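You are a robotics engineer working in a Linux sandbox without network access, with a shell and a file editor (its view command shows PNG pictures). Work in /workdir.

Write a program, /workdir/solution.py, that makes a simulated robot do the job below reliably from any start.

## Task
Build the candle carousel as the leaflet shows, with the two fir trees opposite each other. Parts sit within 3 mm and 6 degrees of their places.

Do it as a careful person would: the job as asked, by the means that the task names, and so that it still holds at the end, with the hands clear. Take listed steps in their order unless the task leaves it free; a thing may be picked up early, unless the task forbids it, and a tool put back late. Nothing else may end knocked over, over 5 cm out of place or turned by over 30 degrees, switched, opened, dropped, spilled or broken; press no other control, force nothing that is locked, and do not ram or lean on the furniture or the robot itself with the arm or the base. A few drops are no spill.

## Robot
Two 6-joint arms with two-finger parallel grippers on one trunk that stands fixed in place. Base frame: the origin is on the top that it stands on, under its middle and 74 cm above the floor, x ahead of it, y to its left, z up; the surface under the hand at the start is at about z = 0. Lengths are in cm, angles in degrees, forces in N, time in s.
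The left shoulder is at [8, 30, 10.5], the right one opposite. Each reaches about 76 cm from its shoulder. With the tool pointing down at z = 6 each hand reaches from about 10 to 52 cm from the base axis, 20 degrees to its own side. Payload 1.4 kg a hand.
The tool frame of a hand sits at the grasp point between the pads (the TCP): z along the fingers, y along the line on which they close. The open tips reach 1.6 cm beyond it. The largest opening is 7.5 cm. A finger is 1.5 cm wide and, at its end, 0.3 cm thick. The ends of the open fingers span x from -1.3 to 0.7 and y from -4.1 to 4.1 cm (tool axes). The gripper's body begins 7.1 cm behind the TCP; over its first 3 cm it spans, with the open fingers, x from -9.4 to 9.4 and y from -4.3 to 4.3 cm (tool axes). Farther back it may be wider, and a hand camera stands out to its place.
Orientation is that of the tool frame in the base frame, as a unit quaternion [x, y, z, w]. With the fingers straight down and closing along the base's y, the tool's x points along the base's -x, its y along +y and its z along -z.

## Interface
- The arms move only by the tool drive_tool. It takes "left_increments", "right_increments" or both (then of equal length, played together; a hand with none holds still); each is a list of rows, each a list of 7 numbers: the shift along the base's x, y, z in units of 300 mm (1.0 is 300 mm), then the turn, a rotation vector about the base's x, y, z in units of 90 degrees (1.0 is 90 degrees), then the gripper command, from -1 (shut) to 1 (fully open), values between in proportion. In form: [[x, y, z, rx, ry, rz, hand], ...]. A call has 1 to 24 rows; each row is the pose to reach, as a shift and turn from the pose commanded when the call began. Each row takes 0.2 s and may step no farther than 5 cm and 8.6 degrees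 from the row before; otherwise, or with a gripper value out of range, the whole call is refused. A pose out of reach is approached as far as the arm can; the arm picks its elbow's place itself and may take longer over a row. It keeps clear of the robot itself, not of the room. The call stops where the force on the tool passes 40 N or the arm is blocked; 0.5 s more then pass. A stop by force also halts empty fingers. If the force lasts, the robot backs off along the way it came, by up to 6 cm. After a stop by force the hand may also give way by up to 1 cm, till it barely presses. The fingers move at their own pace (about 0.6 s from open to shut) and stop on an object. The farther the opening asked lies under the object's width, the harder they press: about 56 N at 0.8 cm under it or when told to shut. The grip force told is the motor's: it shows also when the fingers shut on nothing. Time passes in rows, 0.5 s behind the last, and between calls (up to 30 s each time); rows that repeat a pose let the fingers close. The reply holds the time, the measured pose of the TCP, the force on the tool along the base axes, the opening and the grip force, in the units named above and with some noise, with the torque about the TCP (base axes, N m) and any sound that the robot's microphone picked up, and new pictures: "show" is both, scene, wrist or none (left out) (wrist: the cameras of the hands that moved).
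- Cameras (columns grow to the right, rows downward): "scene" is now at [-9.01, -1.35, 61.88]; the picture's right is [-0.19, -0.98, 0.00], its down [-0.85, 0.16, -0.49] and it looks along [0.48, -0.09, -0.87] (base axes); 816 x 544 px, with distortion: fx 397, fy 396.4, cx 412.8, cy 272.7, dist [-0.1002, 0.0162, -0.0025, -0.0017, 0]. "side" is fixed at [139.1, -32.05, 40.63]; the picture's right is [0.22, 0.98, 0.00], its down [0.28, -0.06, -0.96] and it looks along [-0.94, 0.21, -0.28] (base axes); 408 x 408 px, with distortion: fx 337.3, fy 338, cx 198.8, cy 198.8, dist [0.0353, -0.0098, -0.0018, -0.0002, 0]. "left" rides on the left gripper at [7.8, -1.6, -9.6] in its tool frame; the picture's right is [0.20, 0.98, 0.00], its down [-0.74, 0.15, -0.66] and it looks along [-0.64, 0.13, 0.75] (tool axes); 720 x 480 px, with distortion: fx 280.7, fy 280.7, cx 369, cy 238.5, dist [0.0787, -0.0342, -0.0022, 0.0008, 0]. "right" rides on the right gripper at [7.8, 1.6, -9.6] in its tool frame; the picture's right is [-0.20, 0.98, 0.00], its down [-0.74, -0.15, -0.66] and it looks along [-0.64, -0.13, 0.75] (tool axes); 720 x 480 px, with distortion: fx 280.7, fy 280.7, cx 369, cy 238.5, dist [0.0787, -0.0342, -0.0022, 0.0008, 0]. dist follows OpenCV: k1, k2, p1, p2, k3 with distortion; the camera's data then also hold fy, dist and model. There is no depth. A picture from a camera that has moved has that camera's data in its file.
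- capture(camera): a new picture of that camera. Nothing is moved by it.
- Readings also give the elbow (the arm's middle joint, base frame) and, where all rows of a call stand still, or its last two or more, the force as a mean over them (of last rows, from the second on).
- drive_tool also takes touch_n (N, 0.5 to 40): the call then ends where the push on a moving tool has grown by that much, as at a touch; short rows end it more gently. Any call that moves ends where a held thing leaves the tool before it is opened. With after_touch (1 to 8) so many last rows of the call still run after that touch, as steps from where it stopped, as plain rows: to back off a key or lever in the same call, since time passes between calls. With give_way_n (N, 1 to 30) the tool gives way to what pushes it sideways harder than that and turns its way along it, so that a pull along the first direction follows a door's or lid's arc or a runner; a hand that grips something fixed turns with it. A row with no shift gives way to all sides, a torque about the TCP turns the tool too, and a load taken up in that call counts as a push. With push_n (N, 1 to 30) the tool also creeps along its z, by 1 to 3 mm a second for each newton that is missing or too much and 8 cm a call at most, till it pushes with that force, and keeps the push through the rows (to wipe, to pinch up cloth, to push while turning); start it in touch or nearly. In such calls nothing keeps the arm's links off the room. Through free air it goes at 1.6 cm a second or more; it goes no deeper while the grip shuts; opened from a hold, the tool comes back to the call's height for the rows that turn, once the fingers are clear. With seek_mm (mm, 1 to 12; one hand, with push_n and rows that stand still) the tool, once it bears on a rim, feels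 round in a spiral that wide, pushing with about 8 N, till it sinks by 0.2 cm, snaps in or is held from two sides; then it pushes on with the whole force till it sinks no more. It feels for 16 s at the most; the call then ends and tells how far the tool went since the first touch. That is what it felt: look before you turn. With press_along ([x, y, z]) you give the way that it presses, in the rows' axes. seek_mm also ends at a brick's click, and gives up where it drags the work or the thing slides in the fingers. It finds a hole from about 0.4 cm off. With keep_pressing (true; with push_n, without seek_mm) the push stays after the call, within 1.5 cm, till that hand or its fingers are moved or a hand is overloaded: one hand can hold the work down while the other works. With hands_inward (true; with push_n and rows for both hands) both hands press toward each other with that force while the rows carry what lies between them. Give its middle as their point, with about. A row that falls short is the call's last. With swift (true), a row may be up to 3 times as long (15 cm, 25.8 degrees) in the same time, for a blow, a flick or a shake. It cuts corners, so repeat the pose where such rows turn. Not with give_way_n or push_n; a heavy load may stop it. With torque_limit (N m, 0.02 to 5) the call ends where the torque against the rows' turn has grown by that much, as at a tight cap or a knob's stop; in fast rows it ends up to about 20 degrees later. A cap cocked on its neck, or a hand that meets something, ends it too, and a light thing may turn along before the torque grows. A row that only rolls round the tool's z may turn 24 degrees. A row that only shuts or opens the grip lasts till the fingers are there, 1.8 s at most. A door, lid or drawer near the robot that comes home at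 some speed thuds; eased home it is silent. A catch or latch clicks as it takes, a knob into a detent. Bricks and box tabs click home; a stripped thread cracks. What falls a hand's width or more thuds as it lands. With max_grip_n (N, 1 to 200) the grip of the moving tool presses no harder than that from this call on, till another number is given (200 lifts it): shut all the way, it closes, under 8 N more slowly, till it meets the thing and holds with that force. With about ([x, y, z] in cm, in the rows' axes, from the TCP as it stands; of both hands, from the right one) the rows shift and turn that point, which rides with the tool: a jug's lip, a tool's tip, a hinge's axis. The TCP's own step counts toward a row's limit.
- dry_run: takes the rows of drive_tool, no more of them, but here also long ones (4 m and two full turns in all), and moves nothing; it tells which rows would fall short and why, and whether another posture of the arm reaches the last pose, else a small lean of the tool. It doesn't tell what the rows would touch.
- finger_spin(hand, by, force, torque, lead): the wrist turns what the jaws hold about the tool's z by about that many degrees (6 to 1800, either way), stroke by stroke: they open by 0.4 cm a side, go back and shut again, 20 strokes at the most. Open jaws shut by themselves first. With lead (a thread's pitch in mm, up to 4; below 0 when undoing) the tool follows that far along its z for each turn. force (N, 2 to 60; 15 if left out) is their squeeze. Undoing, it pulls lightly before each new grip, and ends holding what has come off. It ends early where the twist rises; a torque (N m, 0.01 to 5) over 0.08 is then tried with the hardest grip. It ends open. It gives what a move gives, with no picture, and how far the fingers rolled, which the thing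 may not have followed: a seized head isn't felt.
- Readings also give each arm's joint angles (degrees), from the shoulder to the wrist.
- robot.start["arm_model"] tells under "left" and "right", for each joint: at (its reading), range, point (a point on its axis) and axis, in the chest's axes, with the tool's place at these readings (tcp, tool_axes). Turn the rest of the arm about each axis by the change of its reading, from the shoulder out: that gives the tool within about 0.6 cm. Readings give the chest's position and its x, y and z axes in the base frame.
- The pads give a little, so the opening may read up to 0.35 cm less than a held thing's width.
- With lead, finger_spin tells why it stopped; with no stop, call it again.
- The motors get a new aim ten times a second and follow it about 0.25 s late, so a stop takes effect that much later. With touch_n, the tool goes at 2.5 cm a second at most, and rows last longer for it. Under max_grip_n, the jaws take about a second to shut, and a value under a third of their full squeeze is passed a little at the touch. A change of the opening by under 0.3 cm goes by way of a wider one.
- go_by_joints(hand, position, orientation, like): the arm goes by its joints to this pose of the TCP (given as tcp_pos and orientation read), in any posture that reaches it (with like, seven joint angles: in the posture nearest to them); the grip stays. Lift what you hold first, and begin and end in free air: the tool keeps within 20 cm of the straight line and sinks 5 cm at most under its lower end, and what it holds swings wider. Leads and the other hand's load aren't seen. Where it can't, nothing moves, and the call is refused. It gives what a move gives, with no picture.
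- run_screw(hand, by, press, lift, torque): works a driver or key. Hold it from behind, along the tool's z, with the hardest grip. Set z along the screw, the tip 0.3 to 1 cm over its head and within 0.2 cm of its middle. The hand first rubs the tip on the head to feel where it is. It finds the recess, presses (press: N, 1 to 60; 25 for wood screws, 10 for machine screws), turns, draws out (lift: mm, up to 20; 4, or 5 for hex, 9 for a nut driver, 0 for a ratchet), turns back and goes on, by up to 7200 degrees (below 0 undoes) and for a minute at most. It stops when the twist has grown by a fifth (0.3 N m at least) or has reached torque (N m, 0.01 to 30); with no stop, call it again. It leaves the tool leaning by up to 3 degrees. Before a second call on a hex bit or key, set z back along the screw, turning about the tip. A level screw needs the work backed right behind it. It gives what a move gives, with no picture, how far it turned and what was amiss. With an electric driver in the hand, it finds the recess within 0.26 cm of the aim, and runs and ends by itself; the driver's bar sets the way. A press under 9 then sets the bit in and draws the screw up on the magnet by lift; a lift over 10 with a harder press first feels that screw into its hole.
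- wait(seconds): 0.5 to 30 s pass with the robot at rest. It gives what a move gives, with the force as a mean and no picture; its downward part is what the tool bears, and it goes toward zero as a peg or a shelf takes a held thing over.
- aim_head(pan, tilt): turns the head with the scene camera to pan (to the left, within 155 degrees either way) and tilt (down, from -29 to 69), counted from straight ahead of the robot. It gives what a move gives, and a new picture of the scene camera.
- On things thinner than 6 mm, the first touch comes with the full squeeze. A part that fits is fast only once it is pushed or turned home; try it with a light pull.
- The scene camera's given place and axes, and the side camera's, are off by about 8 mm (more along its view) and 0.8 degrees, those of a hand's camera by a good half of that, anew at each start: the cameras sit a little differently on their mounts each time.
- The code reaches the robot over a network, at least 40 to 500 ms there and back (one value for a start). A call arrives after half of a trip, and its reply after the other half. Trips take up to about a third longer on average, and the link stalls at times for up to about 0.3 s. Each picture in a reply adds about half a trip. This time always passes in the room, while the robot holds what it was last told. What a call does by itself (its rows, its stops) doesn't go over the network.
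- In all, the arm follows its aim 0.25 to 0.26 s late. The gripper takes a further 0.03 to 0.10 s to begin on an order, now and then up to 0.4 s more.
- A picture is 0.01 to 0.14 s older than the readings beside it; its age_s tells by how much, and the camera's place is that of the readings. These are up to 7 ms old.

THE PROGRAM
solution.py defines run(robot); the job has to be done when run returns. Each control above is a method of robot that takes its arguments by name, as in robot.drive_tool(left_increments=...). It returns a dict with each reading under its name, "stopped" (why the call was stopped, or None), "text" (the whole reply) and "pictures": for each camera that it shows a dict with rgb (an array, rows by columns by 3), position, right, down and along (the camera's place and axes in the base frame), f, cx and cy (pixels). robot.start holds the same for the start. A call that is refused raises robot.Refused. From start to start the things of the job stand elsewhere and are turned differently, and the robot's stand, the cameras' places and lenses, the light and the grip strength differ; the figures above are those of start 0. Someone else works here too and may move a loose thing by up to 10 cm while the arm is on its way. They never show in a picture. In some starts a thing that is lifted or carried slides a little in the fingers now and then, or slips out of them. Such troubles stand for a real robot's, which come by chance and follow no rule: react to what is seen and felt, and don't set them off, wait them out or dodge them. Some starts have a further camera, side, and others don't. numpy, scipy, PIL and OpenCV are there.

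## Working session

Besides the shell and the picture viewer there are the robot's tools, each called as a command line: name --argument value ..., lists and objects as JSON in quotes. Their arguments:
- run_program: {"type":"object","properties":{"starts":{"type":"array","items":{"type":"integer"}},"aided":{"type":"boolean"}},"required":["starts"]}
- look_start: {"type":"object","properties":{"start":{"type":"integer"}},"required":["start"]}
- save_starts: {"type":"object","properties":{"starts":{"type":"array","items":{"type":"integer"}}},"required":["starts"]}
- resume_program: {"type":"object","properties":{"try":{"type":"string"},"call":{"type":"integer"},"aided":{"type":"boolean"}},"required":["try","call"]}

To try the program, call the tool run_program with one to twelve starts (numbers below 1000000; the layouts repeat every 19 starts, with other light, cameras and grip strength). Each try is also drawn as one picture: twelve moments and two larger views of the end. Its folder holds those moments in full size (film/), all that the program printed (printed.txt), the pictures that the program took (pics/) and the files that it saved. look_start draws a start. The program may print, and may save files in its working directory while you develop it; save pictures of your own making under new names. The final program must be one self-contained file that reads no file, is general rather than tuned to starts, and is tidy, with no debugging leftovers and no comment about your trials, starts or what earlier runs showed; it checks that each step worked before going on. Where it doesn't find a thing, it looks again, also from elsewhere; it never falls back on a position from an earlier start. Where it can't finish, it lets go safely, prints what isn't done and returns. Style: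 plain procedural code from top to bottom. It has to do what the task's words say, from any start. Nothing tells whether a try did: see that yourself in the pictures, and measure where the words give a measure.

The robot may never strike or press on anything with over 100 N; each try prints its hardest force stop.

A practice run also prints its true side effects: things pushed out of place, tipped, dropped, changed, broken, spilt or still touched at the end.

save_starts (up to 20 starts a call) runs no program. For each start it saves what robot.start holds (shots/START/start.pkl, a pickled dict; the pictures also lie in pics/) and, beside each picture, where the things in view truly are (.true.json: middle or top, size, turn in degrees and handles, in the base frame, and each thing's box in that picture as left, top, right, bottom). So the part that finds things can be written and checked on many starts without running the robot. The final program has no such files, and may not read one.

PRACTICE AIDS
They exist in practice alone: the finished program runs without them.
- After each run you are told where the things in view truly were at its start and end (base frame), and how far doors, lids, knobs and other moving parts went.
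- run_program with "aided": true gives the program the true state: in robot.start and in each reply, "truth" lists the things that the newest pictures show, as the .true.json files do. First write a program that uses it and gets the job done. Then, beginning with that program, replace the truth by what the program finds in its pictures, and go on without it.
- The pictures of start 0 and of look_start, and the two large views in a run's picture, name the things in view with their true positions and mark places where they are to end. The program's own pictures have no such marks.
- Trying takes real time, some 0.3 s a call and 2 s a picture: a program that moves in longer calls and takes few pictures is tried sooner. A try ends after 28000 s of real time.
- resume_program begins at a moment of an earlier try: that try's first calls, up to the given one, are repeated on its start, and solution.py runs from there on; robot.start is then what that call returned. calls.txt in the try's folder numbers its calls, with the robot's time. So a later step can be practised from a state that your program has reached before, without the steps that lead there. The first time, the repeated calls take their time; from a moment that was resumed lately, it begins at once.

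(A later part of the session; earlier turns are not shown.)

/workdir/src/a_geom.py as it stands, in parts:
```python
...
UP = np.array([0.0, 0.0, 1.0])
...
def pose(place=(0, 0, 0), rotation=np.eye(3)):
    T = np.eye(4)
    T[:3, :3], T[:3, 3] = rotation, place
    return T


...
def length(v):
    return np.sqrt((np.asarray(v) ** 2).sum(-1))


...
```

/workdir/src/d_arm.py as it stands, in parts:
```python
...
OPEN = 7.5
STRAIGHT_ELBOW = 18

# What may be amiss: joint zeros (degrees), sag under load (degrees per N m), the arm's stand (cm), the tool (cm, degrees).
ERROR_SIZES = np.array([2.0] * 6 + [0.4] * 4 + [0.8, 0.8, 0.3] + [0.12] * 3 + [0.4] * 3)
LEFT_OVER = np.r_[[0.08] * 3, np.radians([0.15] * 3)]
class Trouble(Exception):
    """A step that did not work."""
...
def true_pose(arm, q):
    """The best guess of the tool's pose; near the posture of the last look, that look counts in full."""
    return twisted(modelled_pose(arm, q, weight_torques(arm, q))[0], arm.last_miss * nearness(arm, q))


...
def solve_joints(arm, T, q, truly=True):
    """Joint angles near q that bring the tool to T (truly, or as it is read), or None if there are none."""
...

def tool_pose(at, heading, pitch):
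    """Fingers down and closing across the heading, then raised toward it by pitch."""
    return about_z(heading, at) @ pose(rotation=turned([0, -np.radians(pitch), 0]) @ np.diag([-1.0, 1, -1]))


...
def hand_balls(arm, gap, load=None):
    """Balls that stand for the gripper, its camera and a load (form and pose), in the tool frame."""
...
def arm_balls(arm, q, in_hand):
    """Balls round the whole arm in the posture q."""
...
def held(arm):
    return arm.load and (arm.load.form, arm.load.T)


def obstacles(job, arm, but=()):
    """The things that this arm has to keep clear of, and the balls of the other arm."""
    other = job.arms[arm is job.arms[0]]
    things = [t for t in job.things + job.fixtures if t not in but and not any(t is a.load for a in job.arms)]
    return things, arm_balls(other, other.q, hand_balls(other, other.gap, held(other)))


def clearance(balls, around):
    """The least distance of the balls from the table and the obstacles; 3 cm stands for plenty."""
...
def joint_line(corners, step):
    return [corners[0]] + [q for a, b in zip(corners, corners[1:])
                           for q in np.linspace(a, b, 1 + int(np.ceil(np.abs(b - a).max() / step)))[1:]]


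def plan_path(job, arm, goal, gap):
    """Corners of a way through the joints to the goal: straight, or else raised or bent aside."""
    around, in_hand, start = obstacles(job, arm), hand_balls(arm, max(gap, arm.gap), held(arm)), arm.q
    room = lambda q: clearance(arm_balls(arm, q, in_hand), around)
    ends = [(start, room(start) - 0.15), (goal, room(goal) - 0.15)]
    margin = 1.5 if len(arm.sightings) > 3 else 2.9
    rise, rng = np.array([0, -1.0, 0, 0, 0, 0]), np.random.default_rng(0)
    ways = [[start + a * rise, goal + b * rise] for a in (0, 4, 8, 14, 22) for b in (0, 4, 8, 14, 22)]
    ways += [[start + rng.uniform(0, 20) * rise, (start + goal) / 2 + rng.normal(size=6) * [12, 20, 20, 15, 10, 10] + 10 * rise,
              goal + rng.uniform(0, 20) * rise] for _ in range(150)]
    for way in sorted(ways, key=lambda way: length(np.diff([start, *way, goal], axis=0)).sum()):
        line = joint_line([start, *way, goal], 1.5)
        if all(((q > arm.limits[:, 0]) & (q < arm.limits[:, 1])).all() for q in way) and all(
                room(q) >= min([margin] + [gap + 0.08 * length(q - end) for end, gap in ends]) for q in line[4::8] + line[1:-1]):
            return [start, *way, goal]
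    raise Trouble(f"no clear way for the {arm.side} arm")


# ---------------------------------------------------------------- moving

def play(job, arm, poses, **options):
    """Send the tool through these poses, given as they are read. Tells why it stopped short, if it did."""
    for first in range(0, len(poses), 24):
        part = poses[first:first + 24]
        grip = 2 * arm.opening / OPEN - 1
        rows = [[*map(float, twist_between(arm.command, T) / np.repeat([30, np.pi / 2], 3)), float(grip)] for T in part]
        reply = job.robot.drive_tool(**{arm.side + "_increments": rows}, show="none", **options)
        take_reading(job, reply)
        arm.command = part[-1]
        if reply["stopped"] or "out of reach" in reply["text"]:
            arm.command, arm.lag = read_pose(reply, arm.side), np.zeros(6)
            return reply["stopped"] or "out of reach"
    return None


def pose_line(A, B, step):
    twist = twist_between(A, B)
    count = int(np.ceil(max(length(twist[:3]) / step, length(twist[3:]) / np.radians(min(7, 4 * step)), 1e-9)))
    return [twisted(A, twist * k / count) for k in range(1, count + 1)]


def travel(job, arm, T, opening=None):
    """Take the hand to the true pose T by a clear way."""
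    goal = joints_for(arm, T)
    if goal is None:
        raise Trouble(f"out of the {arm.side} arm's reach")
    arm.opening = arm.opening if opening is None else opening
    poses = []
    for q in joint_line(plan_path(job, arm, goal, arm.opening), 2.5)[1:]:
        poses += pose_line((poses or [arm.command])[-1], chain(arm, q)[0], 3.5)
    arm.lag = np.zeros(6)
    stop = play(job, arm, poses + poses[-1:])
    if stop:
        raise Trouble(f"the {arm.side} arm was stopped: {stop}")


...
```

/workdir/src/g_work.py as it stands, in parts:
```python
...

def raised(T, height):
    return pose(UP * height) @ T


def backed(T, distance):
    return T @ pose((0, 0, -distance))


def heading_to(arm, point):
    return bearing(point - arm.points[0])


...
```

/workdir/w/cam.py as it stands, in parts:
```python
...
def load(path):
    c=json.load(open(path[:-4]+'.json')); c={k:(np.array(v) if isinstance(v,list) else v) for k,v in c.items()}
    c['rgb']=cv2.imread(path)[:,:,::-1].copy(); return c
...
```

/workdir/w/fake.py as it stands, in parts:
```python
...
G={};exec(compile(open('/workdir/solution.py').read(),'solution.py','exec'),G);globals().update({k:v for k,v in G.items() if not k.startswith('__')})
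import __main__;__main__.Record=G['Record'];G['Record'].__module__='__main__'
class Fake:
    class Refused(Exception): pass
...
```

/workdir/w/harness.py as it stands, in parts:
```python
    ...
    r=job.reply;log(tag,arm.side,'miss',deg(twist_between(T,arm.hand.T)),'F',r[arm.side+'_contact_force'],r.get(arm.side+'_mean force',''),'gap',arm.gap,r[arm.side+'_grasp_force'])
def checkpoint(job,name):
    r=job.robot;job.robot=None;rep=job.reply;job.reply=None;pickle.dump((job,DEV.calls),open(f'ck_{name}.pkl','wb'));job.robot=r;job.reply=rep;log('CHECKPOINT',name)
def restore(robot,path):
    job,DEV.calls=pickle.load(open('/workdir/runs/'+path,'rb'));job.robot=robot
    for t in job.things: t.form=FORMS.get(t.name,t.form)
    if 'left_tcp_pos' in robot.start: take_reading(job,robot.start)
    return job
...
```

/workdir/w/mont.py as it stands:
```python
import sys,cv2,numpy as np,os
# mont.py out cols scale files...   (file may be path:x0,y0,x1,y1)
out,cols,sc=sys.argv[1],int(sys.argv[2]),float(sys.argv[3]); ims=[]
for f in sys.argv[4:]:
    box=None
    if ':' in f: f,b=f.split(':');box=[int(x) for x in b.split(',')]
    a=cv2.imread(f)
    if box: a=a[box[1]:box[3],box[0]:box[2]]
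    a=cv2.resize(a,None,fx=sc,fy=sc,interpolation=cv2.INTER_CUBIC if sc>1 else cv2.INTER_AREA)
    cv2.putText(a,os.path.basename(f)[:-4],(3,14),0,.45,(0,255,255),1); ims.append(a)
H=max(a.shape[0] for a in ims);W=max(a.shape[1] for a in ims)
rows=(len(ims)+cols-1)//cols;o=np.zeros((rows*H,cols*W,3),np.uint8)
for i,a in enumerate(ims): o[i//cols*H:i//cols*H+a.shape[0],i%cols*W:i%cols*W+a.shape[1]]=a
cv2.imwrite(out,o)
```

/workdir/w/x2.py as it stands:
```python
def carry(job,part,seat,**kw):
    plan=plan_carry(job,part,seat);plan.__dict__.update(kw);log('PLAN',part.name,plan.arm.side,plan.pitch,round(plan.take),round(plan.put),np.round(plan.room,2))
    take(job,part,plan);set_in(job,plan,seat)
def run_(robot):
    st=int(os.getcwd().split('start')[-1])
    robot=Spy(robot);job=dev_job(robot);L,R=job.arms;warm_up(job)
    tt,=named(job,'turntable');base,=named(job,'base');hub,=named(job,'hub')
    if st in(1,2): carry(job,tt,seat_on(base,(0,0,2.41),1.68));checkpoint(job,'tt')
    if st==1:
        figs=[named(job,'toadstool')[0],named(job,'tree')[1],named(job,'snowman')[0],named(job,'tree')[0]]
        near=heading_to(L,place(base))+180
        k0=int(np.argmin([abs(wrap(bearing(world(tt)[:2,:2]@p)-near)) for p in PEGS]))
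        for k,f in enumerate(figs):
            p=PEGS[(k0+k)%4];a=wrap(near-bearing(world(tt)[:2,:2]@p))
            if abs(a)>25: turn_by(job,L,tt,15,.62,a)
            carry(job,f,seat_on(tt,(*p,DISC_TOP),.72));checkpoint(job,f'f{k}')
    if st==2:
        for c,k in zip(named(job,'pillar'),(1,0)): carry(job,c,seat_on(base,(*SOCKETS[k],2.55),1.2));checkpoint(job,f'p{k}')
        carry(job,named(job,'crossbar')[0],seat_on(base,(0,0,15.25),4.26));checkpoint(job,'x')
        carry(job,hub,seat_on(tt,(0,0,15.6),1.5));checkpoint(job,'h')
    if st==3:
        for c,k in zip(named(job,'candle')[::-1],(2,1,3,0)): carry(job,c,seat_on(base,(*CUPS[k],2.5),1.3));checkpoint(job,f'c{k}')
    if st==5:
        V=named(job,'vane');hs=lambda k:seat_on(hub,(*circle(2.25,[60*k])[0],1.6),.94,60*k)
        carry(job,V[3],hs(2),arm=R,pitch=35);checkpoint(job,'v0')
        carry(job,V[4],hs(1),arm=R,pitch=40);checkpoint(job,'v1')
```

```bash
cd /workdir && export OMP_NUM_THREADS=1 && python3 - <<'E'
p='src/d_arm.py';s=open(p).read()
a=s.index("def plan_path(");b=s.index("# ---------------------------------------------------------------- moving")
s=s[:a]+'''def plan_path(job, arm, goal, gap):
    """Corners of a clear way through the joints to the goal: straight, over the top, or else found at random."""
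    around, in_hand, start = obstacles(job, arm), hand_balls(arm, max(gap, arm.gap), held(arm)), arm.q
    room = lambda q: clearance(arm_balls(arm, q, in_hand), around)
    apart = lambda a, b: length((b - a) * LEVERS)
    ends = [(start, room(start) - 0.15), (goal, room(goal) - 0.15)]
    margin = 1.5 if len(arm.sightings) > 3 else 2.9

    def clear(*corners):
        line = joint_line(corners, 1.0)[1:]
        return all(room(q) >= min([margin] + [least + 0.12 * apart(q, end) for end, least in ends]) for q in line[3::6] + line)

    def above(q):
        found = [solve_joints(arm, raised(true_pose(arm, q), height), q) for height in (3, 7)]
        return [q] + [p for p in found if p is not None] + [q - [0, rise, 0, 0, 0, 0] for rise in (6, 14)]

    def within_limits(q):
        return np.clip(q, arm.limits[:, 0] + 2, arm.limits[:, 1] - 2)

    ways = [[start, within_limits(a), within_limits(b), goal] for a in above(start) for b in above(goal)]
    for way in sorted(ways, key=lambda way: sum(map(apart, way, way[1:]))):
        if clear(*way):
            return way
    trees, rng = ([[start]], [[goal]]), np.random.default_rng(0)
    for turn in range(1500):
        tree, facing = trees[turn % 2], trees[1 - turn % 2]
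        target = within_limits(start + rng.uniform() * (goal - start) + rng.normal(size=6) * [20, 25, 25, 25, 15, 15] - [0, 10, 0, 0, 0, 0])
        way = min(tree, key=lambda way: apart(way[-1], target))
        q = way[-1] + (target - way[-1]) * min(1, rng.uniform(3, 15) / apart(way[-1], target))
        if clear(way[-1], q):
            tree.append(way + [q])
            rest = min(facing, key=lambda way: apart(way[-1], q))
            if clear(q, rest[-1]):
                way, short = (tree[-1] + rest[::-1])[::-1 if turn % 2 else 1], [start]
                while len(way) > 1:
                    way = way[next((k for k in range(len(way) - 1, 1, -1) if clear(way[0], way[k])), 1):]
                    short.append(way[0])
                return short
    raise Trouble(f"no clear way for the {arm.side} arm")


'''+s[b:]
s=s.replace("np.ceil(np.abs(b - a).max() / step)","np.ceil(length((b - a) * LEVERS) / step)")
s=s.replace("STRAIGHT_ELBOW = 18\n","STRAIGHT_ELBOW = 18\n# About how far (cm) a degree of each joint moves the hand.\nLEVERS = np.array([0.8, 0.8, 0.7, 0.4, 0.3, 0.2])\n")
s=s.replace("def tool_pose(","def raised(T, height):\n    return pose(UP * height) @ T\n\n\ndef backed(T, distance):\n    return T @ pose((0, 0, -distance))\n\n\ndef tool_pose(")
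s=s.replace("arm.opening), 2.5)[1:]","arm.opening), 3.0)[1:]")
open(p,'w').write(s)
p='src/g_work.py';s=open(p).read()
a=s.index("def raised(");b=s.index("def heading_to(");s=s[:a]+s[b:]
open(p,'w').write(s)
p='w/x2.py';s=open(p).read()
s=s.replace("carry(job,V[3],hs(2),arm=R,pitch=35)","carry(job,V[3],hs(kk),arm=R,pitch=35)").replace("carry(job,V[4],hs(1),arm=R,pitch=40)","carry(job,V[4],hs(kk+1),arm=R,pitch=45)")
s=s.replace("        carry(job,V[3]","        kk=int(round((-135-135-45)/60))\n        carry(job,V[3]")
open(p,'w').write(s)
E
python3 - <<'E'
# which hub holes point toward the right arm
for k in range(6): print(k,(135+60*k+180)%360-180)
E
./mk w/x2.py; for s in 1 2 5; do python3 w/fake.py $s; grep -E "NOPATH|PLAN" /tmp/fake_start$s/log.txt; done
```

```text
0 135
1 -165
2 -105
3 -45
4 15
5 75
calls 130 rows 863 pics 67 cpu 57
[12] PLAN turntable right 55 58 30 [1. 1.]
[44] PLAN toadstool left 48 -33 -50 [0.74 0.74]
[87] PLAN tree left 48 -37 -49 [0.74 0.74]
[128] PLAN snowman left 48 -35 -49 [0.74 0.74]
[168] PLAN tree left 48 -38 -49 [0.74 0.74]
calls 118 rows 662 pics 61 cpu 38
[12] PLAN turntable right 55 58 30 [1. 1.]
[44] PLAN pillar right 30 74 21 [1. 1.]
[76] PLAN pillar left 30 -77 -49 [1. 1.]
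[109] PLAN crossbar left 50 -45 -45 [0.3 1. ]
[148] PLAN hub right 35 11 30 [0.95 1.  ]
calls 43 rows 233 pics 28 cpu 12
[12] PLAN vane right 35 45 15 [0.23 0.84]
[42] PLAN vane right 45 45 75 [0.27 0.87]
```

```bash
cd /workdir && ./mk w/x2.py && python3 -c "import ast;ast.parse(open('solution.py').read())" && ls runs | tail -5
```

```text
008_start1
009_start1
009_start2
009_start3
009_start5
```

run_program --starts '[1,2,3,5]' --aided true

```text
start 1: the program ran to its end; ended at 70 s after 50 calls; force stops 0; side effects: none; picture: runs/010_start1/film.png
truly, at the start (base frame, cm): carousel base middle [41.0, -9.9, 2.8], turned 135.0 degrees; carousel turntable middle [23.3, -2.8, 9.3], turned 135.0 degrees; wooden fir tree middle [35.4, 7.1, 3.5], turned 135.0 degrees; wooden snowman middle [27.6, 14.8, 3.4], turned 135.0 degrees; wooden fir tree middle [31.5, 11.0, 3.5], turned 135.0 degrees; wooden toadstool middle [23.7, 18.7, 2.8], turned 135.0 degrees; red candle middle [40.7, 12.4, 4.2], turned 135.0 degrees; red candle middle [36.8, 16.3, 4.2], turned 135.0 degrees; red candle middle [32.9, 20.2, 4.2], turned 135.0 degrees; red candle middle [29.0, 24.0, 4.2], turned 135.0 degrees; carousel pillar middle [15.6, 2.8, 7.9], turned 135.0 degrees; carousel pillar middle [11.3, 7.1, 7.9], turned 135.0 degrees; carousel crossbar middle [24.4, 8.8, 1.3], turned 135.0 degrees; carousel hub middle [59.0, -7.4, 3.2], turned 135.0 degrees; carousel vane middle [72.5, -25.8, 2.5], turned -135.0 degrees; carousel vane middle [67.5, -20.9, 2.5], turned -135.0 degrees
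truly, at the end (base frame, cm): carousel base middle [41.0, -9.9, 2.8], turned 135.0 degrees; carousel turntable middle [41.0, -9.9, 11.7], turned 107.0 degrees; wooden fir tree middle [35.4, 7.1, 3.5], turned 135.0 degrees; wooden snowman middle [27.6, 14.8, 3.4], turned 135.0 degrees; wooden fir tree middle [31.5, 11.0, 3.5], turned 135.0 degrees; wooden toadstool middle [23.7, 18.7, 2.8], turned 135.0 degrees; red candle middle [40.7, 12.4, 4.2], turned 135.0 degrees; red candle middle [36.8, 16.3, 4.2], turned 135.0 degrees; red candle middle [32.9, 20.2, 4.2], turned 135.0 degrees; red candle middle [29.0, 24.0, 4.2], turned 135.0 degrees; carousel pillar middle [15.6, 2.8, 7.9], turned 135.0 degrees; carousel pillar middle [11.3, 7.1, 7.9], turned 135.0 degrees; carousel crossbar middle [24.4, 8.8, 1.3], turned 135.0 degrees; carousel hub middle [59.0, -7.4, 3.2], turned 135.0 degrees; carousel vane middle [72.5, -25.8, 2.5], turned -135.0 degrees; carousel vane middle [67.5, -20.9, 2.5], turned -135.0 degrees
CRASH PicklingError("Can't pickle <class '<run_path>.Record'>: import of module '<run_path>' failed")

start 2: the program ran to its end; ended at 66 s after 43 calls; force stops 0; side effects: none; picture: runs/010_start2/film.png
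truly, at the start (base frame, cm): carousel base middle [41.0, -9.9, 2.8], turned 135.0 degrees; carousel turntable middle [23.3, -2.8, 9.3], turned 135.0 degrees; wooden fir tree middle [35.4, 7.1, 3.5], turned 135.0 degrees; wooden snowman middle [27.6, 14.8, 3.4], turned 135.0 degrees; wooden fir tree middle [31.5, 11.0, 3.5], turned 135.0 degrees; wooden toadstool middle [23.7, 18.7, 2.8], turned 135.0 degrees; red candle middle [40.7, 12.4, 4.2], turned 135.0 degrees; red candle middle [36.8, 16.3, 4.2], turned 135.0 degrees; red candle middle [32.9, 20.2, 4.2], turned 135.0 degrees; red candle middle [29.0, 24.0, 4.2], turned 135.0 degrees; carousel pillar middle [15.6, 2.8, 7.9], turned 135.0 degrees; carousel pillar middle [11.3, 7.1, 7.9], turned 135.0 degrees; carousel crossbar middle [24.4, 8.8, 1.3], turned 135.0 degrees; carousel hub middle [59.0, -7.4, 3.2], turned 135.0 degrees; carousel vane middle [72.5, -25.8, 2.5], turned -135.0 degrees; carousel vane middle [67.5, -20.9, 2.5], turned -135.0 degrees
truly, at the end (base frame, cm): carousel base middle [41.0, -9.9, 2.8], turned 135.0 degrees; carousel turntable middle [41.0, -9.9, 11.7], turned 107.0 degrees; wooden fir tree middle [35.4, 7.1, 3.5], turned 135.0 degrees; wooden snowman middle [27.6, 14.8, 3.4], turned 135.0 degrees; wooden fir tree middle [31.5, 11.0, 3.5], turned 135.0 degrees; wooden toadstool middle [23.7, 18.7, 2.8], turned 135.0 degrees; red candle middle [40.7, 12.4, 4.2], turned 135.0 degrees; red candle middle [36.8, 16.3, 4.2], turned 135.0 degrees; red candle middle [32.9, 20.2, 4.2], turned 135.0 degrees; red candle middle [29.0, 24.0, 4.2], turned 135.0 degrees; carousel pillar middle [15.6, 2.8, 7.9], turned 135.0 degrees; carousel pillar middle [11.3, 7.1, 7.9], turned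 135.0 degrees; carousel crossbar middle [24.4, 8.8, 1.3], turned 135.0 degrees; carousel hub middle [59.0, -7.4, 3.2], turned 135.0 degrees; carousel vane middle [72.5, -25.8, 2.5], turned -135.0 degrees; carousel vane middle [67.5, -20.9, 2.5], turned -135.0 degrees
CRASH PicklingError("Can't pickle <class '<run_path>.Record'>: import of module '<run_path>' failed")

start 3: the program ran to its end; ended at 81 s after 71 calls; force stops 0; side effects: none; picture: runs/010_start3/film.png
truly, at the start (base frame, cm): carousel base middle [41.0, -9.9, 2.8], turned 135.0 degrees; carousel turntable middle [23.3, -2.8, 9.3], turned 135.0 degrees; wooden fir tree middle [35.4, 7.1, 3.5], turned 135.0 degrees; wooden snowman middle [27.6, 14.8, 3.4], turned 135.0 degrees; wooden fir tree middle [31.5, 11.0, 3.5], turned 135.0 degrees; wooden toadstool middle [23.7, 18.7, 2.8], turned 135.0 degrees; red candle middle [40.7, 12.4, 4.2], turned 135.0 degrees; red candle middle [36.8, 16.3, 4.2], turned 135.0 degrees; red candle middle [32.9, 20.2, 4.2], turned 135.0 degrees; red candle middle [29.0, 24.0, 4.2], turned 135.0 degrees; carousel pillar middle [15.6, 2.8, 7.9], turned 135.0 degrees; carousel pillar middle [11.3, 7.1, 7.9], turned 135.0 degrees; carousel crossbar middle [24.4, 8.8, 1.3], turned 135.0 degrees; carousel hub middle [59.0, -7.4, 3.2], turned 135.0 degrees; carousel vane middle [72.5, -25.8, 2.5], turned -135.0 degrees; carousel vane middle [67.5, -20.9, 2.5], turned -135.0 degrees
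truly, at the end (base frame, cm): carousel base middle [41.0, -9.9, 2.8], turned 135.0 degrees; carousel turntable middle [23.3, -2.8, 9.3], turned 135.0 degrees; wooden fir tree middle [35.4, 7.1, 3.5], turned 135.0 degrees; wooden snowman middle [27.6, 14.8, 3.4], turned 135.0 degrees; wooden fir tree middle [31.5, 11.0, 3.5], turned 135.0 degrees; wooden toadstool middle [23.7, 18.7, 2.8], turned 135.0 degrees; red candle middle [40.7, 12.4, 4.2], turned 135.0 degrees; red candle middle [36.8, 16.3, 4.2], turned 135.0 degrees; red candle middle [32.9, 20.2, 4.2], turned 135.0 degrees; red candle middle [48.6, -9.9, 6.6], turned 106.0 degrees; carousel pillar middle [15.6, 2.8, 7.9], turned 135.0 degrees; carousel pillar middle [11.3, 7.1, 7.9], turned 135.0 degrees; carousel crossbar middle [24.4, 8.8, 1.3], turned 135.0 degrees; carousel hub middle [59.0, -7.4, 3.2], turned 135.0 degrees; carousel vane middle [72.5, -25.8, 2.5], turned -135.0 degrees; carousel vane middle [67.5, -20.9, 2.5], turned -135.0 degrees
CRASH PicklingError("Can't pickle <class '<run_path>.Record'>: import of module '<run_path>' failed")

start 5: the program ran to its end; ended at 78 s after 64 calls; force stops 0; side effects: none; picture: runs/010_start5/film.png
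truly, at the start (base frame, cm): carousel base middle [41.0, -9.9, 2.8], turned 135.0 degrees; carousel turntable middle [23.3, -2.8, 9.3], turned 135.0 degrees; wooden fir tree middle [35.4, 7.1, 3.5], turned 135.0 degrees; wooden snowman middle [27.6, 14.8, 3.4], turned 135.0 degrees; wooden fir tree middle [31.5, 11.0, 3.5], turned 135.0 degrees; wooden toadstool middle [23.7, 18.7, 2.8], turned 135.0 degrees; red candle middle [40.7, 12.4, 4.2], turned 135.0 degrees; red candle middle [36.8, 16.3, 4.2], turned 135.0 degrees; red candle middle [32.9, 20.2, 4.2], turned 135.0 degrees; red candle middle [29.0, 24.0, 4.2], turned 135.0 degrees; carousel pillar middle [15.6, 2.8, 7.9], turned 135.0 degrees; carousel pillar middle [11.3, 7.1, 7.9], turned 135.0 degrees; carousel crossbar middle [24.4, 8.8, 1.3], turned 135.0 degrees; carousel hub middle [59.0, -7.4, 3.2], turned 135.0 degrees; carousel vane middle [72.5, -25.8, 2.5], turned -135.0 degrees; carousel vane middle [67.5, -20.9, 2.5], turned -135.0 degrees
truly, at the end (base frame, cm): carousel base middle [41.0, -9.9, 2.8], turned 135.0 degrees; carousel turntable middle [23.3, -2.8, 9.3], turned 135.0 degrees; wooden fir tree middle [35.4, 7.1, 3.5], turned 135.0 degrees; wooden snowman middle [27.6, 14.8, 3.4], turned 135.0 degrees; wooden fir tree middle [31.5, 11.0, 3.5], turned 135.0 degrees; wooden toadstool middle [23.7, 18.7, 2.8], turned 135.0 degrees; red candle middle [40.7, 12.4, 4.2], turned 135.0 degrees; red candle middle [36.8, 16.3, 4.2], turned 135.0 degrees; red candle middle [32.9, 20.1, 4.2], turned 135.0 degrees; red candle middle [29.0, 24.0, 4.2], turned 135.0 degrees; carousel pillar middle [15.6, 2.8, 7.9], turned 135.0 degrees; carousel pillar middle [11.3, 7.1, 7.9], turned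 135.0 degrees; carousel crossbar middle [24.4, 8.8, 1.3], turned 135.0 degrees; carousel hub middle [56.1, -5.9, 3.2], turned 135.0 degrees; carousel vane middle [72.5, -25.8, 2.5], turned -136.0 degrees; carousel vane middle [67.5, -20.9, 2.5], turned -136.0 degrees
CRASH PicklingError("Can't pickle <class '<run_path>.Record'>: import of module '<run_path>' failed")
```

```bash
cd /workdir && python3 - <<'E'
p='w/harness.py';s=open(p).read()
s=s.replace("def checkpoint(job,name):","Record.__reduce__=lambda s:(SimpleNamespace,(),s.__dict__)\nclass Unp(pickle.Unpickler):\n    def find_class(s,m,n): return Record if n=='SimpleNamespace' else super().find_class(m,n)\ndef checkpoint(job,name):")
s=s.replace("pickle.load(open('/workdir/runs/'+path,'rb'))","Unp(open('/workdir/runs/'+path,'rb')).load()")
open(p,'w').write(s)
p='w/fake.py';s=open(p).read()
s=s.replace("import __main__;__main__.Record=G['Record'];G['Record'].__module__='__main__'\n","");open(p,'w').write(s)
E
for s in 1 3 5; do echo == $s; grep -v "look warm" runs/010_start$s/log.txt | grep -B100 CRASH | cut -c1-210; done
```

```text
== 1
[0] camera True
[0] camera True
[12] PLAN turntable right 55 58 30 [1. 1.]
[15] look pre right found 931 of 1546 moved [ 0.17  0.04 -0.06 -0.45 -0.24  0.21] rest [ 0.04 -0.02  0.02 -0.16 -0.13  0.19]
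[18] look at right found 913 of 1555 moved [-0.03  0.01 -0.01 -0.08 -0.    0.01] rest [-0.   -0.01  0.01 -0.14 -0.09  0.14]
[18] grasp right miss [ 0.01  0.08  0.04  0.07 -0.18  0.2 ] F [0.8, 0.4, 0.7]  gap 3.13 0.0
[19] shut right miss [-0.03  0.09  0.02  0.14 -0.08 -0.03] F [0.5, -0.3, 0.4] [1.45, 0.84, 0.92] gap 1.39 30.6
[21] look lifted right found 860 of 1451 moved [ 0.07 -0.02 -0.02  0.09 -0.04  0.12] rest [ 0.05 -0.02 -0.01 -0.03 -0.09  0.21]
[21] in hand [-0.05  0.02  0.09  0.72 -0.72  0.51] (np.float64(0.6197803808803981), np.float64(411.0)) gap 1.39 [([23.1, -3.2, 12.0], 134.0, 1, [3.4, 20.6])]
[25] look over right found 601 of 980 moved [-0.08  0.11  0.02  0.08 -0.01 -0.08] rest [-0.05  0.08  0.01  0.04 -0.02 -0.02]
[25] look over left found 730 of 1424 moved [-0.14 -0.08 -0.06  0.1   0.09 -0.32] rest [-0.03 -0.02 -0.02 -0.   -0.02 -0.17]
[25] over [0.23 0.41 2.89] 0.9 in hand [-0.    0.01  0.    0.02  0.05  0.1 ] [  0.59 621.5 ]
[30] look over right found 657 of 1082 moved [ 0.03  0.02 -0.02 -0.06 -0.02 -0.12] rest [-0.02  0.08 -0.01 -0.03 -0.04 -0.13]
[30] look over left found 724 of 1407 moved [-0.02  0.03  0.    0.03  0.01  0.02] rest [-0.03  0.01 -0.01  0.02 -0.   -0.11]
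[30] over [-0.01  0.07  1.84] 0.4 in hand [ 0.01  0.   -0.01 -0.02  0.07 -0.01] [  0.62 605.  ]
[35] look over right found 666 of 1099 moved [ 0.03 -0.08 -0.03 -0.01  0.05 -0.04] rest [ 0.01  0.   -0.03 -0.03  0.01 -0.15]
[35] look over left found 725 of 1405 moved [-0.03 -0.01  0.01  0.03  0.02  0.06] rest [-0.04  0.   -0.    0.03  0.01 -0.04]
[35] over [-0.13  0.07  1.77] 0.3 in hand [-0.    0.    0.    0.   -0.02  0.02] [  0.62 606.  ]
[40] look over right found 637 of 1043 moved [-0.01  0.03  0.02 -0.05 -0.03 -0.13] rest [-0.    0.03 -0.   -0.08 -0.02 -0.26]
[40] look over left found 754 of 1451 moved [-0.02  0.02 -0.   -0.01  0.01  0.03] rest [-0.05  0.01 -0.01  0.02  0.01 -0.01]
[40] over [-0.03  0.02  2.08] 0.2 in hand [ 0.    0.   -0.01  0.02  0.04 -0.02] [  0.62 649.5 ]
[41] down 1.28 right miss [-0.02  0.05  0.6   0.34 -0.41  0.  ] F [-0.6, -0.9, 0.2]  gap 1.39 30.4
[42] down 0.88 right miss [ 0.01  0.01  0.48  0.18 -0.18 -0.04] F [0.1, 0.1, 1.7]  gap 1.39 30.0
[43] down 0.48 right miss [ 0.09  0.05  0.86  0.4  -0.66 -0.01] F [0.3, -1.0, 2.0]  gap 1.39 30.8
[45] look in right found 684 of 1139 moved [-0.04  0.08  0.04  0.01 -0.03  0.07] rest [-0.04  0.1   0.03 -0.07 -0.05 -0.17]
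[45] look in left found 747 of 1451 moved [-0.02  0.02 -0.    0.    0.01  0.05] rest [-0.05  0.02 -0.01  0.02  0.02  0.04]
[45] in (array([ 0.06, -0.09,  1.39]), np.float64(0.22784979883655845)) [([41.1, -9.8, 13.0], 107.0, 0, [4.5, 21.6])]
[50] look out right found 457 of 970 moved [-0.02 -0.01 -0.01  0.06 -0.09  0.06] rest [-0.05  0.08  0.01 -0.01 -0.12 -0.09]
[50] look out left found 632 of 1418 moved [-0.01 -0.02  0.01  0.03 -0.11  0.03] rest [-0.06  0.    0.    0.04 -0.08  0.06]
[50] out (array([-0.02, -0.02,  1.43]), np.float64(0.08173812428547572)) [  0.31 608.  ] [([41.0, -9.9, 11.7], 107.0, 0, [3.1, 20.2])] [([41.0, -9.9, 2.8], 135.0, 0, [0.7, 4.8])] [([41.0, -9.9, 11.7], 107.0, 0,
[50] CRASH Traceback (most recent call last):
== 3
[0] camera True
[0] camera True
[12] PLAN candle left 35 -15 -43 [1. 1.]
[14] look pre left found 456 of 814 moved [ 0.13 -0.08  0.01 -0.37  0.04  0.  ] rest [ 0.04 -0.05  0.01 -0.22  0.06 -0.03]
[17] look at left found 452 of 871 moved [ 0.12  0.04 -0.06 -0.   -0.07  0.12] rest [ 0.07  0.01 -0.03 -0.12 -0.01  0.07]
[21] look at left found 464 of 889 moved [-0.01 -0.02  0.   -0.02 -0.06 -0.07] rest [ 0.04 -0.   -0.02 -0.11 -0.05 -0.  ]
[23] look at left found 465 of 891 moved [-0.01 -0.07 -0.    0.05 -0.04 -0.17] rest [ 0.02 -0.06 -0.02 -0.05 -0.07 -0.15]
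[25] grasp left miss [-0.02  0.01  0.01  0.05 -0.08 -0.06] F [-0.5, 0.0, 0.4]  gap 2.96 0.1
[26] shut left miss [-0.01  0.01  0.01  0.05 -0.07 -0.06] F [-1.8, 0.4, -0.4] [-2.18, -0.09, -0.94] gap 1.29 24.8
[28] look lifted left found 482 of 948 moved [-0.05  0.    0.03 -0.07  0.02  0.04] rest [-0.02 -0.04  0.01 -0.1  -0.03 -0.09]
[28] in hand [ 0.11 -0.   -0.06  0.36  0.3  -0.37] (np.float64(0.6519521794734874), np.float64(56.0)) gap 1.29 [([40.7, 12.4, 4.2], 135.0, 0, [0.7, 7.7]), ([36.8, 16.3, 4.2], 135.0, 0, [0.7, 7.7]), ([32.9, 20.2
[33] look over left found 652 of 1128 moved [-0.29  0.01  0.22 -0.08 -0.68  0.16] rest [-0.12  0.04  0.02  0.22 -0.32  0.15]
[33] look over right found 766 of 1424 moved [ 0.02  0.03 -0.07  0.06 -0.   -0.03] rest [-0.    0.02 -0.03  0.03 -0.03 -0.02]
[33] over [0.41 0.02 2.63] 1.1 in hand [ 0.44 -0.    0.33 -0.24 -0.37  0.24] [ 0.44 95.5 ]
[38] look over left found 669 of 1149 moved [-0.17 -0.11 -0.    0.05  0.05 -0.2 ] rest [-0.17 -0.03  0.02  0.26 -0.21 -0.05]
[38] look over right found 754 of 1423 moved [-0.   -0.01 -0.   -0.08  0.13 -0.03] rest [-0.01  0.01 -0.02 -0.04  0.06 -0.03]
[38] over [-0.62  0.14  1.72] 2.1 in hand [-0.37  0.04  0.23 -0.19 -1.87  0.13] [ 0.35 91.5 ]
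[43] look over left found 662 of 1136 moved [-0.2   0.05 -0.1   0.01 -0.12  0.01] rest [-0.23  0.   -0.04  0.21 -0.25 -0.03]
[43] look over right found 739 of 1404 moved [-0.   -0.   -0.    0.    0.01 -0.01] rest [-0.    0.   -0.02 -0.03  0.05 -0.03]
[43] over [0.29 0.08 1.43] 0.7 in hand [ 0.06  0.02  0.1  -0.1   0.46  0.06] [ 0.43 91.5 ]
[48] look over left found 665 of 1137 moved [-0.01  0.01 -0.03  0.01  0.13 -0.04] rest [-0.17  0.01 -0.05  0.19 -0.11 -0.06]
[48] look over right found 743 of 1412 moved [ 0.01  0.    0.01 -0.01  0.    0.  ] rest [ 0.    0.   -0.01 -0.03  0.04 -0.02]
[48] over [0.06 0.01 1.23] 1.2 in hand [ 0.13 -0.01  0.1   0.09  0.93 -0.07] [ 0.44 87.5 ]
[53] look over left found 642 of 1116 moved [ 0.14 -0.02  0.09 -0.06 -0.12  0.05] rest [-0.01 -0.01  0.04  0.1  -0.19  0.  ]
[53] look over right found 768 of 1425 moved [-0.   -0.02 -0.    0.02 -0.    0.  ] rest [ 0.   -0.01 -0.01 -0.    0.03 -0.02]
[53] over [ 0.14 -0.03  2.31] 0.6 in hand [ 0.3  -0.04 -0.27  0.22  1.28 -0.12] [ 0.43 95.5 ]
[57] down 0.90 left miss [ 0.02  0.03 -0.02 -0.04 -0.26 -0.12] F [4.5, -4.1, 0.7]  gap 1.29 23.7
[58] down 0.50 left miss [ 0.01  0.02  0.09 -0.08 -0.36 -0.11] F [3.0, -3.7, 0.9]  gap 1.29 24.7
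[59] down 0.10 left miss [ 0.   -0.03  0.36 -0.27 -0.44 -0.07] F [4.4, -3.6, 1.7]  gap 1.29 24.8
[60] down -0.30 left miss [-0.01 -0.04  0.69 -0.61 -0.67 -0.15] F [3.3, -4.0, 2.0]  gap 1.29 24.4
[61] down -0.70 left miss [-0.09 -0.05  0.58 -0.55 -0.3  -0.27] F [1.3, -1.1, 0.8]  gap 1.29 24.3
[62] down -1.10 left miss [-0.03 -0.11  0.38 -0.41 -0.24 -0.25] F [2.7, -1.8, 1.5]  gap 1.29 24.1
[63] down -1.50 left miss [-0.07 -0.13  0.69 -0.55 -0.29 -0.27] F [2.2, -1.8, 1.5]  gap 1.29 24.6
[64] down -1.90 left miss [-0.09 -0.11  1.09 -0.88 -0.7  -0.24] F [4.0, -3.8, 4.4]  gap 1.29 24.4
[66] look in left found 708 of 1226 moved [0.1  0.14 0.   0.13 0.03 0.12] rest [ 0.07  0.11  0.02  0.16 -0.07  0.11]
[66] look in right found 743 of 1382 moved [-0.    0.    0.01 -0.02 -0.   -0.01] rest [ 0.   -0.01  0.01 -0.02  0.02 -0.03]
[66] in (array([-0.05, -0.02, -0.77]), np.float64(1.3005312953329784)) [([40.7, 12.4, 4.2], 135.0, 0, [0.7, 7.7]), ([36.8, 16.3, 4.2], 135.0, 0, [0.7, 7.7]), ([32.9, 20.2, 4.2], 135.0, 0, [0.7, 7.7]), ([48.6, -
[71] look out left found 656 of 1133 moved [-0.   -0.02 -0.06 -0.06 -0.13  0.04] rest [ 0.05  0.08 -0.03  0.09 -0.19  0.14]
[71] look out right found 768 of 1410 moved [ 0.   -0.   -0.   -0.01  0.   -0.01] rest [ 0.   -0.01  0.   -0.03  0.02 -0.03]
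[71] out (array([-0.04, -0.03, -0.13]), np.float64(0.207414326883995)) [ 0.67 99.5 ] [([40.7, 12.4, 4.2], 135.0, 0, [0.7, 7.7]), ([36.8, 16.3, 4.2], 135.0, 0, [0.7, 7.7]), ([32.9, 20.2, 4.2], 135.0, 0, [0.7, 7.
[71] CRASH Traceback (most recent call last):
== 5
[0] camera True
[0] camera True
[12] PLAN vane right 35 45 15 [0.23 0.84]
[14] look pre right found 752 of 1309 moved [-0.02  0.02  0.05  0.66  0.3   0.08] rest [ 0.01 -0.03  0.04  0.26  0.11  0.08]
[17] look at right found 648 of 1202 moved [ 0.04 -0.13  0.   -0.14  0.15 -0.2 ] rest [ 0.03 -0.1   0.03  0.08  0.17 -0.09]
[21] look at right found 644 of 1198 moved [ 0.02 -0.09 -0.02  0.07 -0.15 -0.06] rest [ 0.04 -0.13  0.01  0.1   0.03 -0.12]
[25] look at right found 641 of 1204 moved [ 0.02 -0.03  0.01 -0.05  0.14 -0.02] rest [ 0.04 -0.13  0.02  0.04  0.13 -0.12]
[25] grasp right miss [-0.08 -0.09 -0.03  0.05  0.37 -0.27] F [-3.3, -0.7, -0.1]  gap 2.4 0.0
[26] shut right miss [ 0.01  0.02 -0.01 -0.04  0.41 -0.  ] F [0.4, -0.3, 1.2] [0.28, -0.44, 0.64] gap 1.08 23.5
[28] look lifted right found 679 of 1277 moved [-0.02 -0.02 -0.03  0.02 -0.07 -0.04] rest [ 0.01 -0.12 -0.01  0.05  0.05 -0.14]
[28] in hand [-0.1  -0.01 -0.05  0.88  0.05 -0.66] (np.float64(0.5110164272107182), np.float64(217.0)) gap 1.08 [([72.5, -25.8, 2.5], -135.0, 1, [1.1, 3.9]), ([67.5, -20.9, 2.5], -135.0, 1, [1.1, 3.9])]
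[33] look over right found 488 of 854 moved [-0.07 -0.03 -0.05 -0.05 -0.09  0.14] rest [-0.04 -0.03 -0.04 -0.02 -0.07  0.12]
[33] look over left found 376 of 877 moved [-0.03 -0.33 -0.01  0.08  0.65 -0.32] rest [ 0.02 -0.04  0.01 -0.01  0.09 -0.16]
[33] over [ 0.09 -0.1   2.5 ] 0.8 in hand [ 0.01  0.01  0.    0.2   0.06 -0.48] [  0.52 335.5 ]
[38] look over right found 468 of 874 moved [-0.08  0.14  0.04 -0.02  0.04  0.12] rest [-0.08  0.08  0.   -0.05 -0.01  0.21]
[38] look over left found 346 of 812 moved [-0.   -0.01 -0.01  0.02  0.09 -0.17] rest [ 0.02 -0.02  0.    0.    0.1  -0.25]
[38] over [-0.09 -0.28  1.44] 0.5 in hand [ 0.02  0.02 -0.01 -0.37  0.46  0.13] [  0.51 330.  ]
[43] look over right found 470 of 884 moved [-0.05  0.12  0.03  0.16  0.02  0.16] rest [-0.1   0.16  0.03  0.07  0.01  0.34]
[43] look over left found 351 of 836 moved [ 0.01 -0.    0.    0.09 -0.03  0.1 ] rest [ 0.02 -0.02  0.    0.06  0.05 -0.12]
[43] over [-0.08 -0.48  1.42] 0.9 in hand [-0.    0.   -0.01 -0.09 -0.02  0.17] [  0.52 341.  ]
[48] look over right found 462 of 882 moved [-0.02  0.1  -0.01  0.09  0.03  0.12] rest [-0.09  0.21  0.02  0.13  0.04  0.42]
[48] look over left found 351 of 840 moved [-0.01  0.   -0.   -0.13  0.   -0.06] rest [ 0.01 -0.01 -0.   -0.05  0.04 -0.15]
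[48] over [ 0.02 -0.54  1.45] 0.6 in hand [-0.01  0.01 -0.01 -0.13  0.    0.27] [  0.5 335. ]
[53] look over right found 462 of 887 moved [-0.02  0.    0.01  0.01  0.06 -0.07] rest [-0.1   0.18  0.02  0.11  0.09  0.32]
[53] look over left found 350 of 833 moved [ 0.    0.02 -0.   -0.02 -0.02  0.01] rest [ 0.01  0.   -0.   -0.06  0.02 -0.12]
[53] over [-0.   -0.61  1.41] 1.1 in hand [ 0.02  0.01 -0.01 -0.16  0.67  0.18] [  0.5 334.5]
[57] down 0.54 right miss [-0.11  0.81  0.76  0.98  0.16 -0.06] F [-2.0, 1.9, 5.3]  gap 1.08 24.3
[59] look in right found 440 of 842 moved [-0.04  0.02  0.07 -0.06 -0.09  0.02] rest [-0.11  0.17  0.08  0.03  0.01  0.31]
[59] look in left found 352 of 825 moved [ 0.01 -0.    0.   -0.01  0.01 -0.  ] rest [ 0.02  0.    0.   -0.06  0.02 -0.11]
[59] in (array([-0.1 , -0.87,  1.36]), np.float64(1.3162295446271435)) [([72.5, -25.8, 2.5], -136.0, 1, [1.1, 3.9]), ([67.5, -20.9, 2.5], -136.0, 1, [1.1, 3.9])]
[64] look out right found 400 of 953 moved [ 0.11 -0.19 -0.12 -0.08 -0.01 -0.22] rest [ 0.   -0.02 -0.04 -0.04 -0.    0.06]
[64] look out left found 317 of 836 moved [ 0.01  0.04  0.02  0.07 -0.06  0.18] rest [ 0.03  0.04  0.02  0.01 -0.03  0.06]
[64] out (array([-0.32,  0.78,  1.08]), np.float64(2.3331787066763434)) [  0.1 305.5] [([72.5, -25.8, 2.5], -136.0, 1, [1.1, 3.9]), ([67.5, -20.9, 2.5], -136.0, 1, [1.1, 3.9])] [([41.0, -9.9, 2.8], 135.0, 0, [0
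[64] CRASH Traceback (most recent call last):
```

```bash
cd /workdir && ls runs/010_start5 runs/010_start3; R=runs/010_start5; python3 w/mont.py w/a.png 2 0.5 $R/v025r.jpg $R/v028r.jpg $R/v033r.jpg $R/v033l.jpg $R/v053r.jpg $R/v053l.jpg; R=runs/010_start3;  python3 w/mont.py w/b.png 2 1 $R/v028l.jpg:370,200,1070,560 $R/v033l.jpg:370,200,1070,560 $R/v033r.jpg:370,200,1070,560 $R/v038l.jpg:370,200,1070,560 $R/v038r.jpg:370,200,1070,560 $R/v053r.jpg:370,200,1070,560
```

```text
runs/010_start3:
calls.txt
ck_c2.pkl
film
film.png
log.txt
pics
printed.txt
solution.py
v002r.jpg
v004r.jpg
v006r.jpg
v008l.jpg
v010l.jpg
v012l.jpg
v014l.jpg
v017l.jpg
v021l.jpg
v023l.jpg
v028l.jpg
v033l.jpg
v033r.jpg
v038l.jpg
v038r.jpg
v043l.jpg
v043r.jpg
v048l.jpg
v048r.jpg
v053l.jpg
v053r.jpg
v066l.jpg
v066r.jpg
v071l.jpg
v071r.jpg

runs/010_start5:
calls.txt
ck_v0.pkl
film
film.png
log.txt
pics
printed.txt
solution.py
v002r.jpg
v004r.jpg
v006r.jpg
v008l.jpg
v010l.jpg
v012l.jpg
v014r.jpg
v017r.jpg
v021r.jpg
v025r.jpg
v028r.jpg
v033l.jpg
v033r.jpg
v038l.jpg
v038r.jpg
v043l.jpg
v043r.jpg
v048l.jpg
v048r.jpg
v053l.jpg
v053r.jpg
v059l.jpg
v059r.jpg
v064l.jpg
v064r.jpg
```

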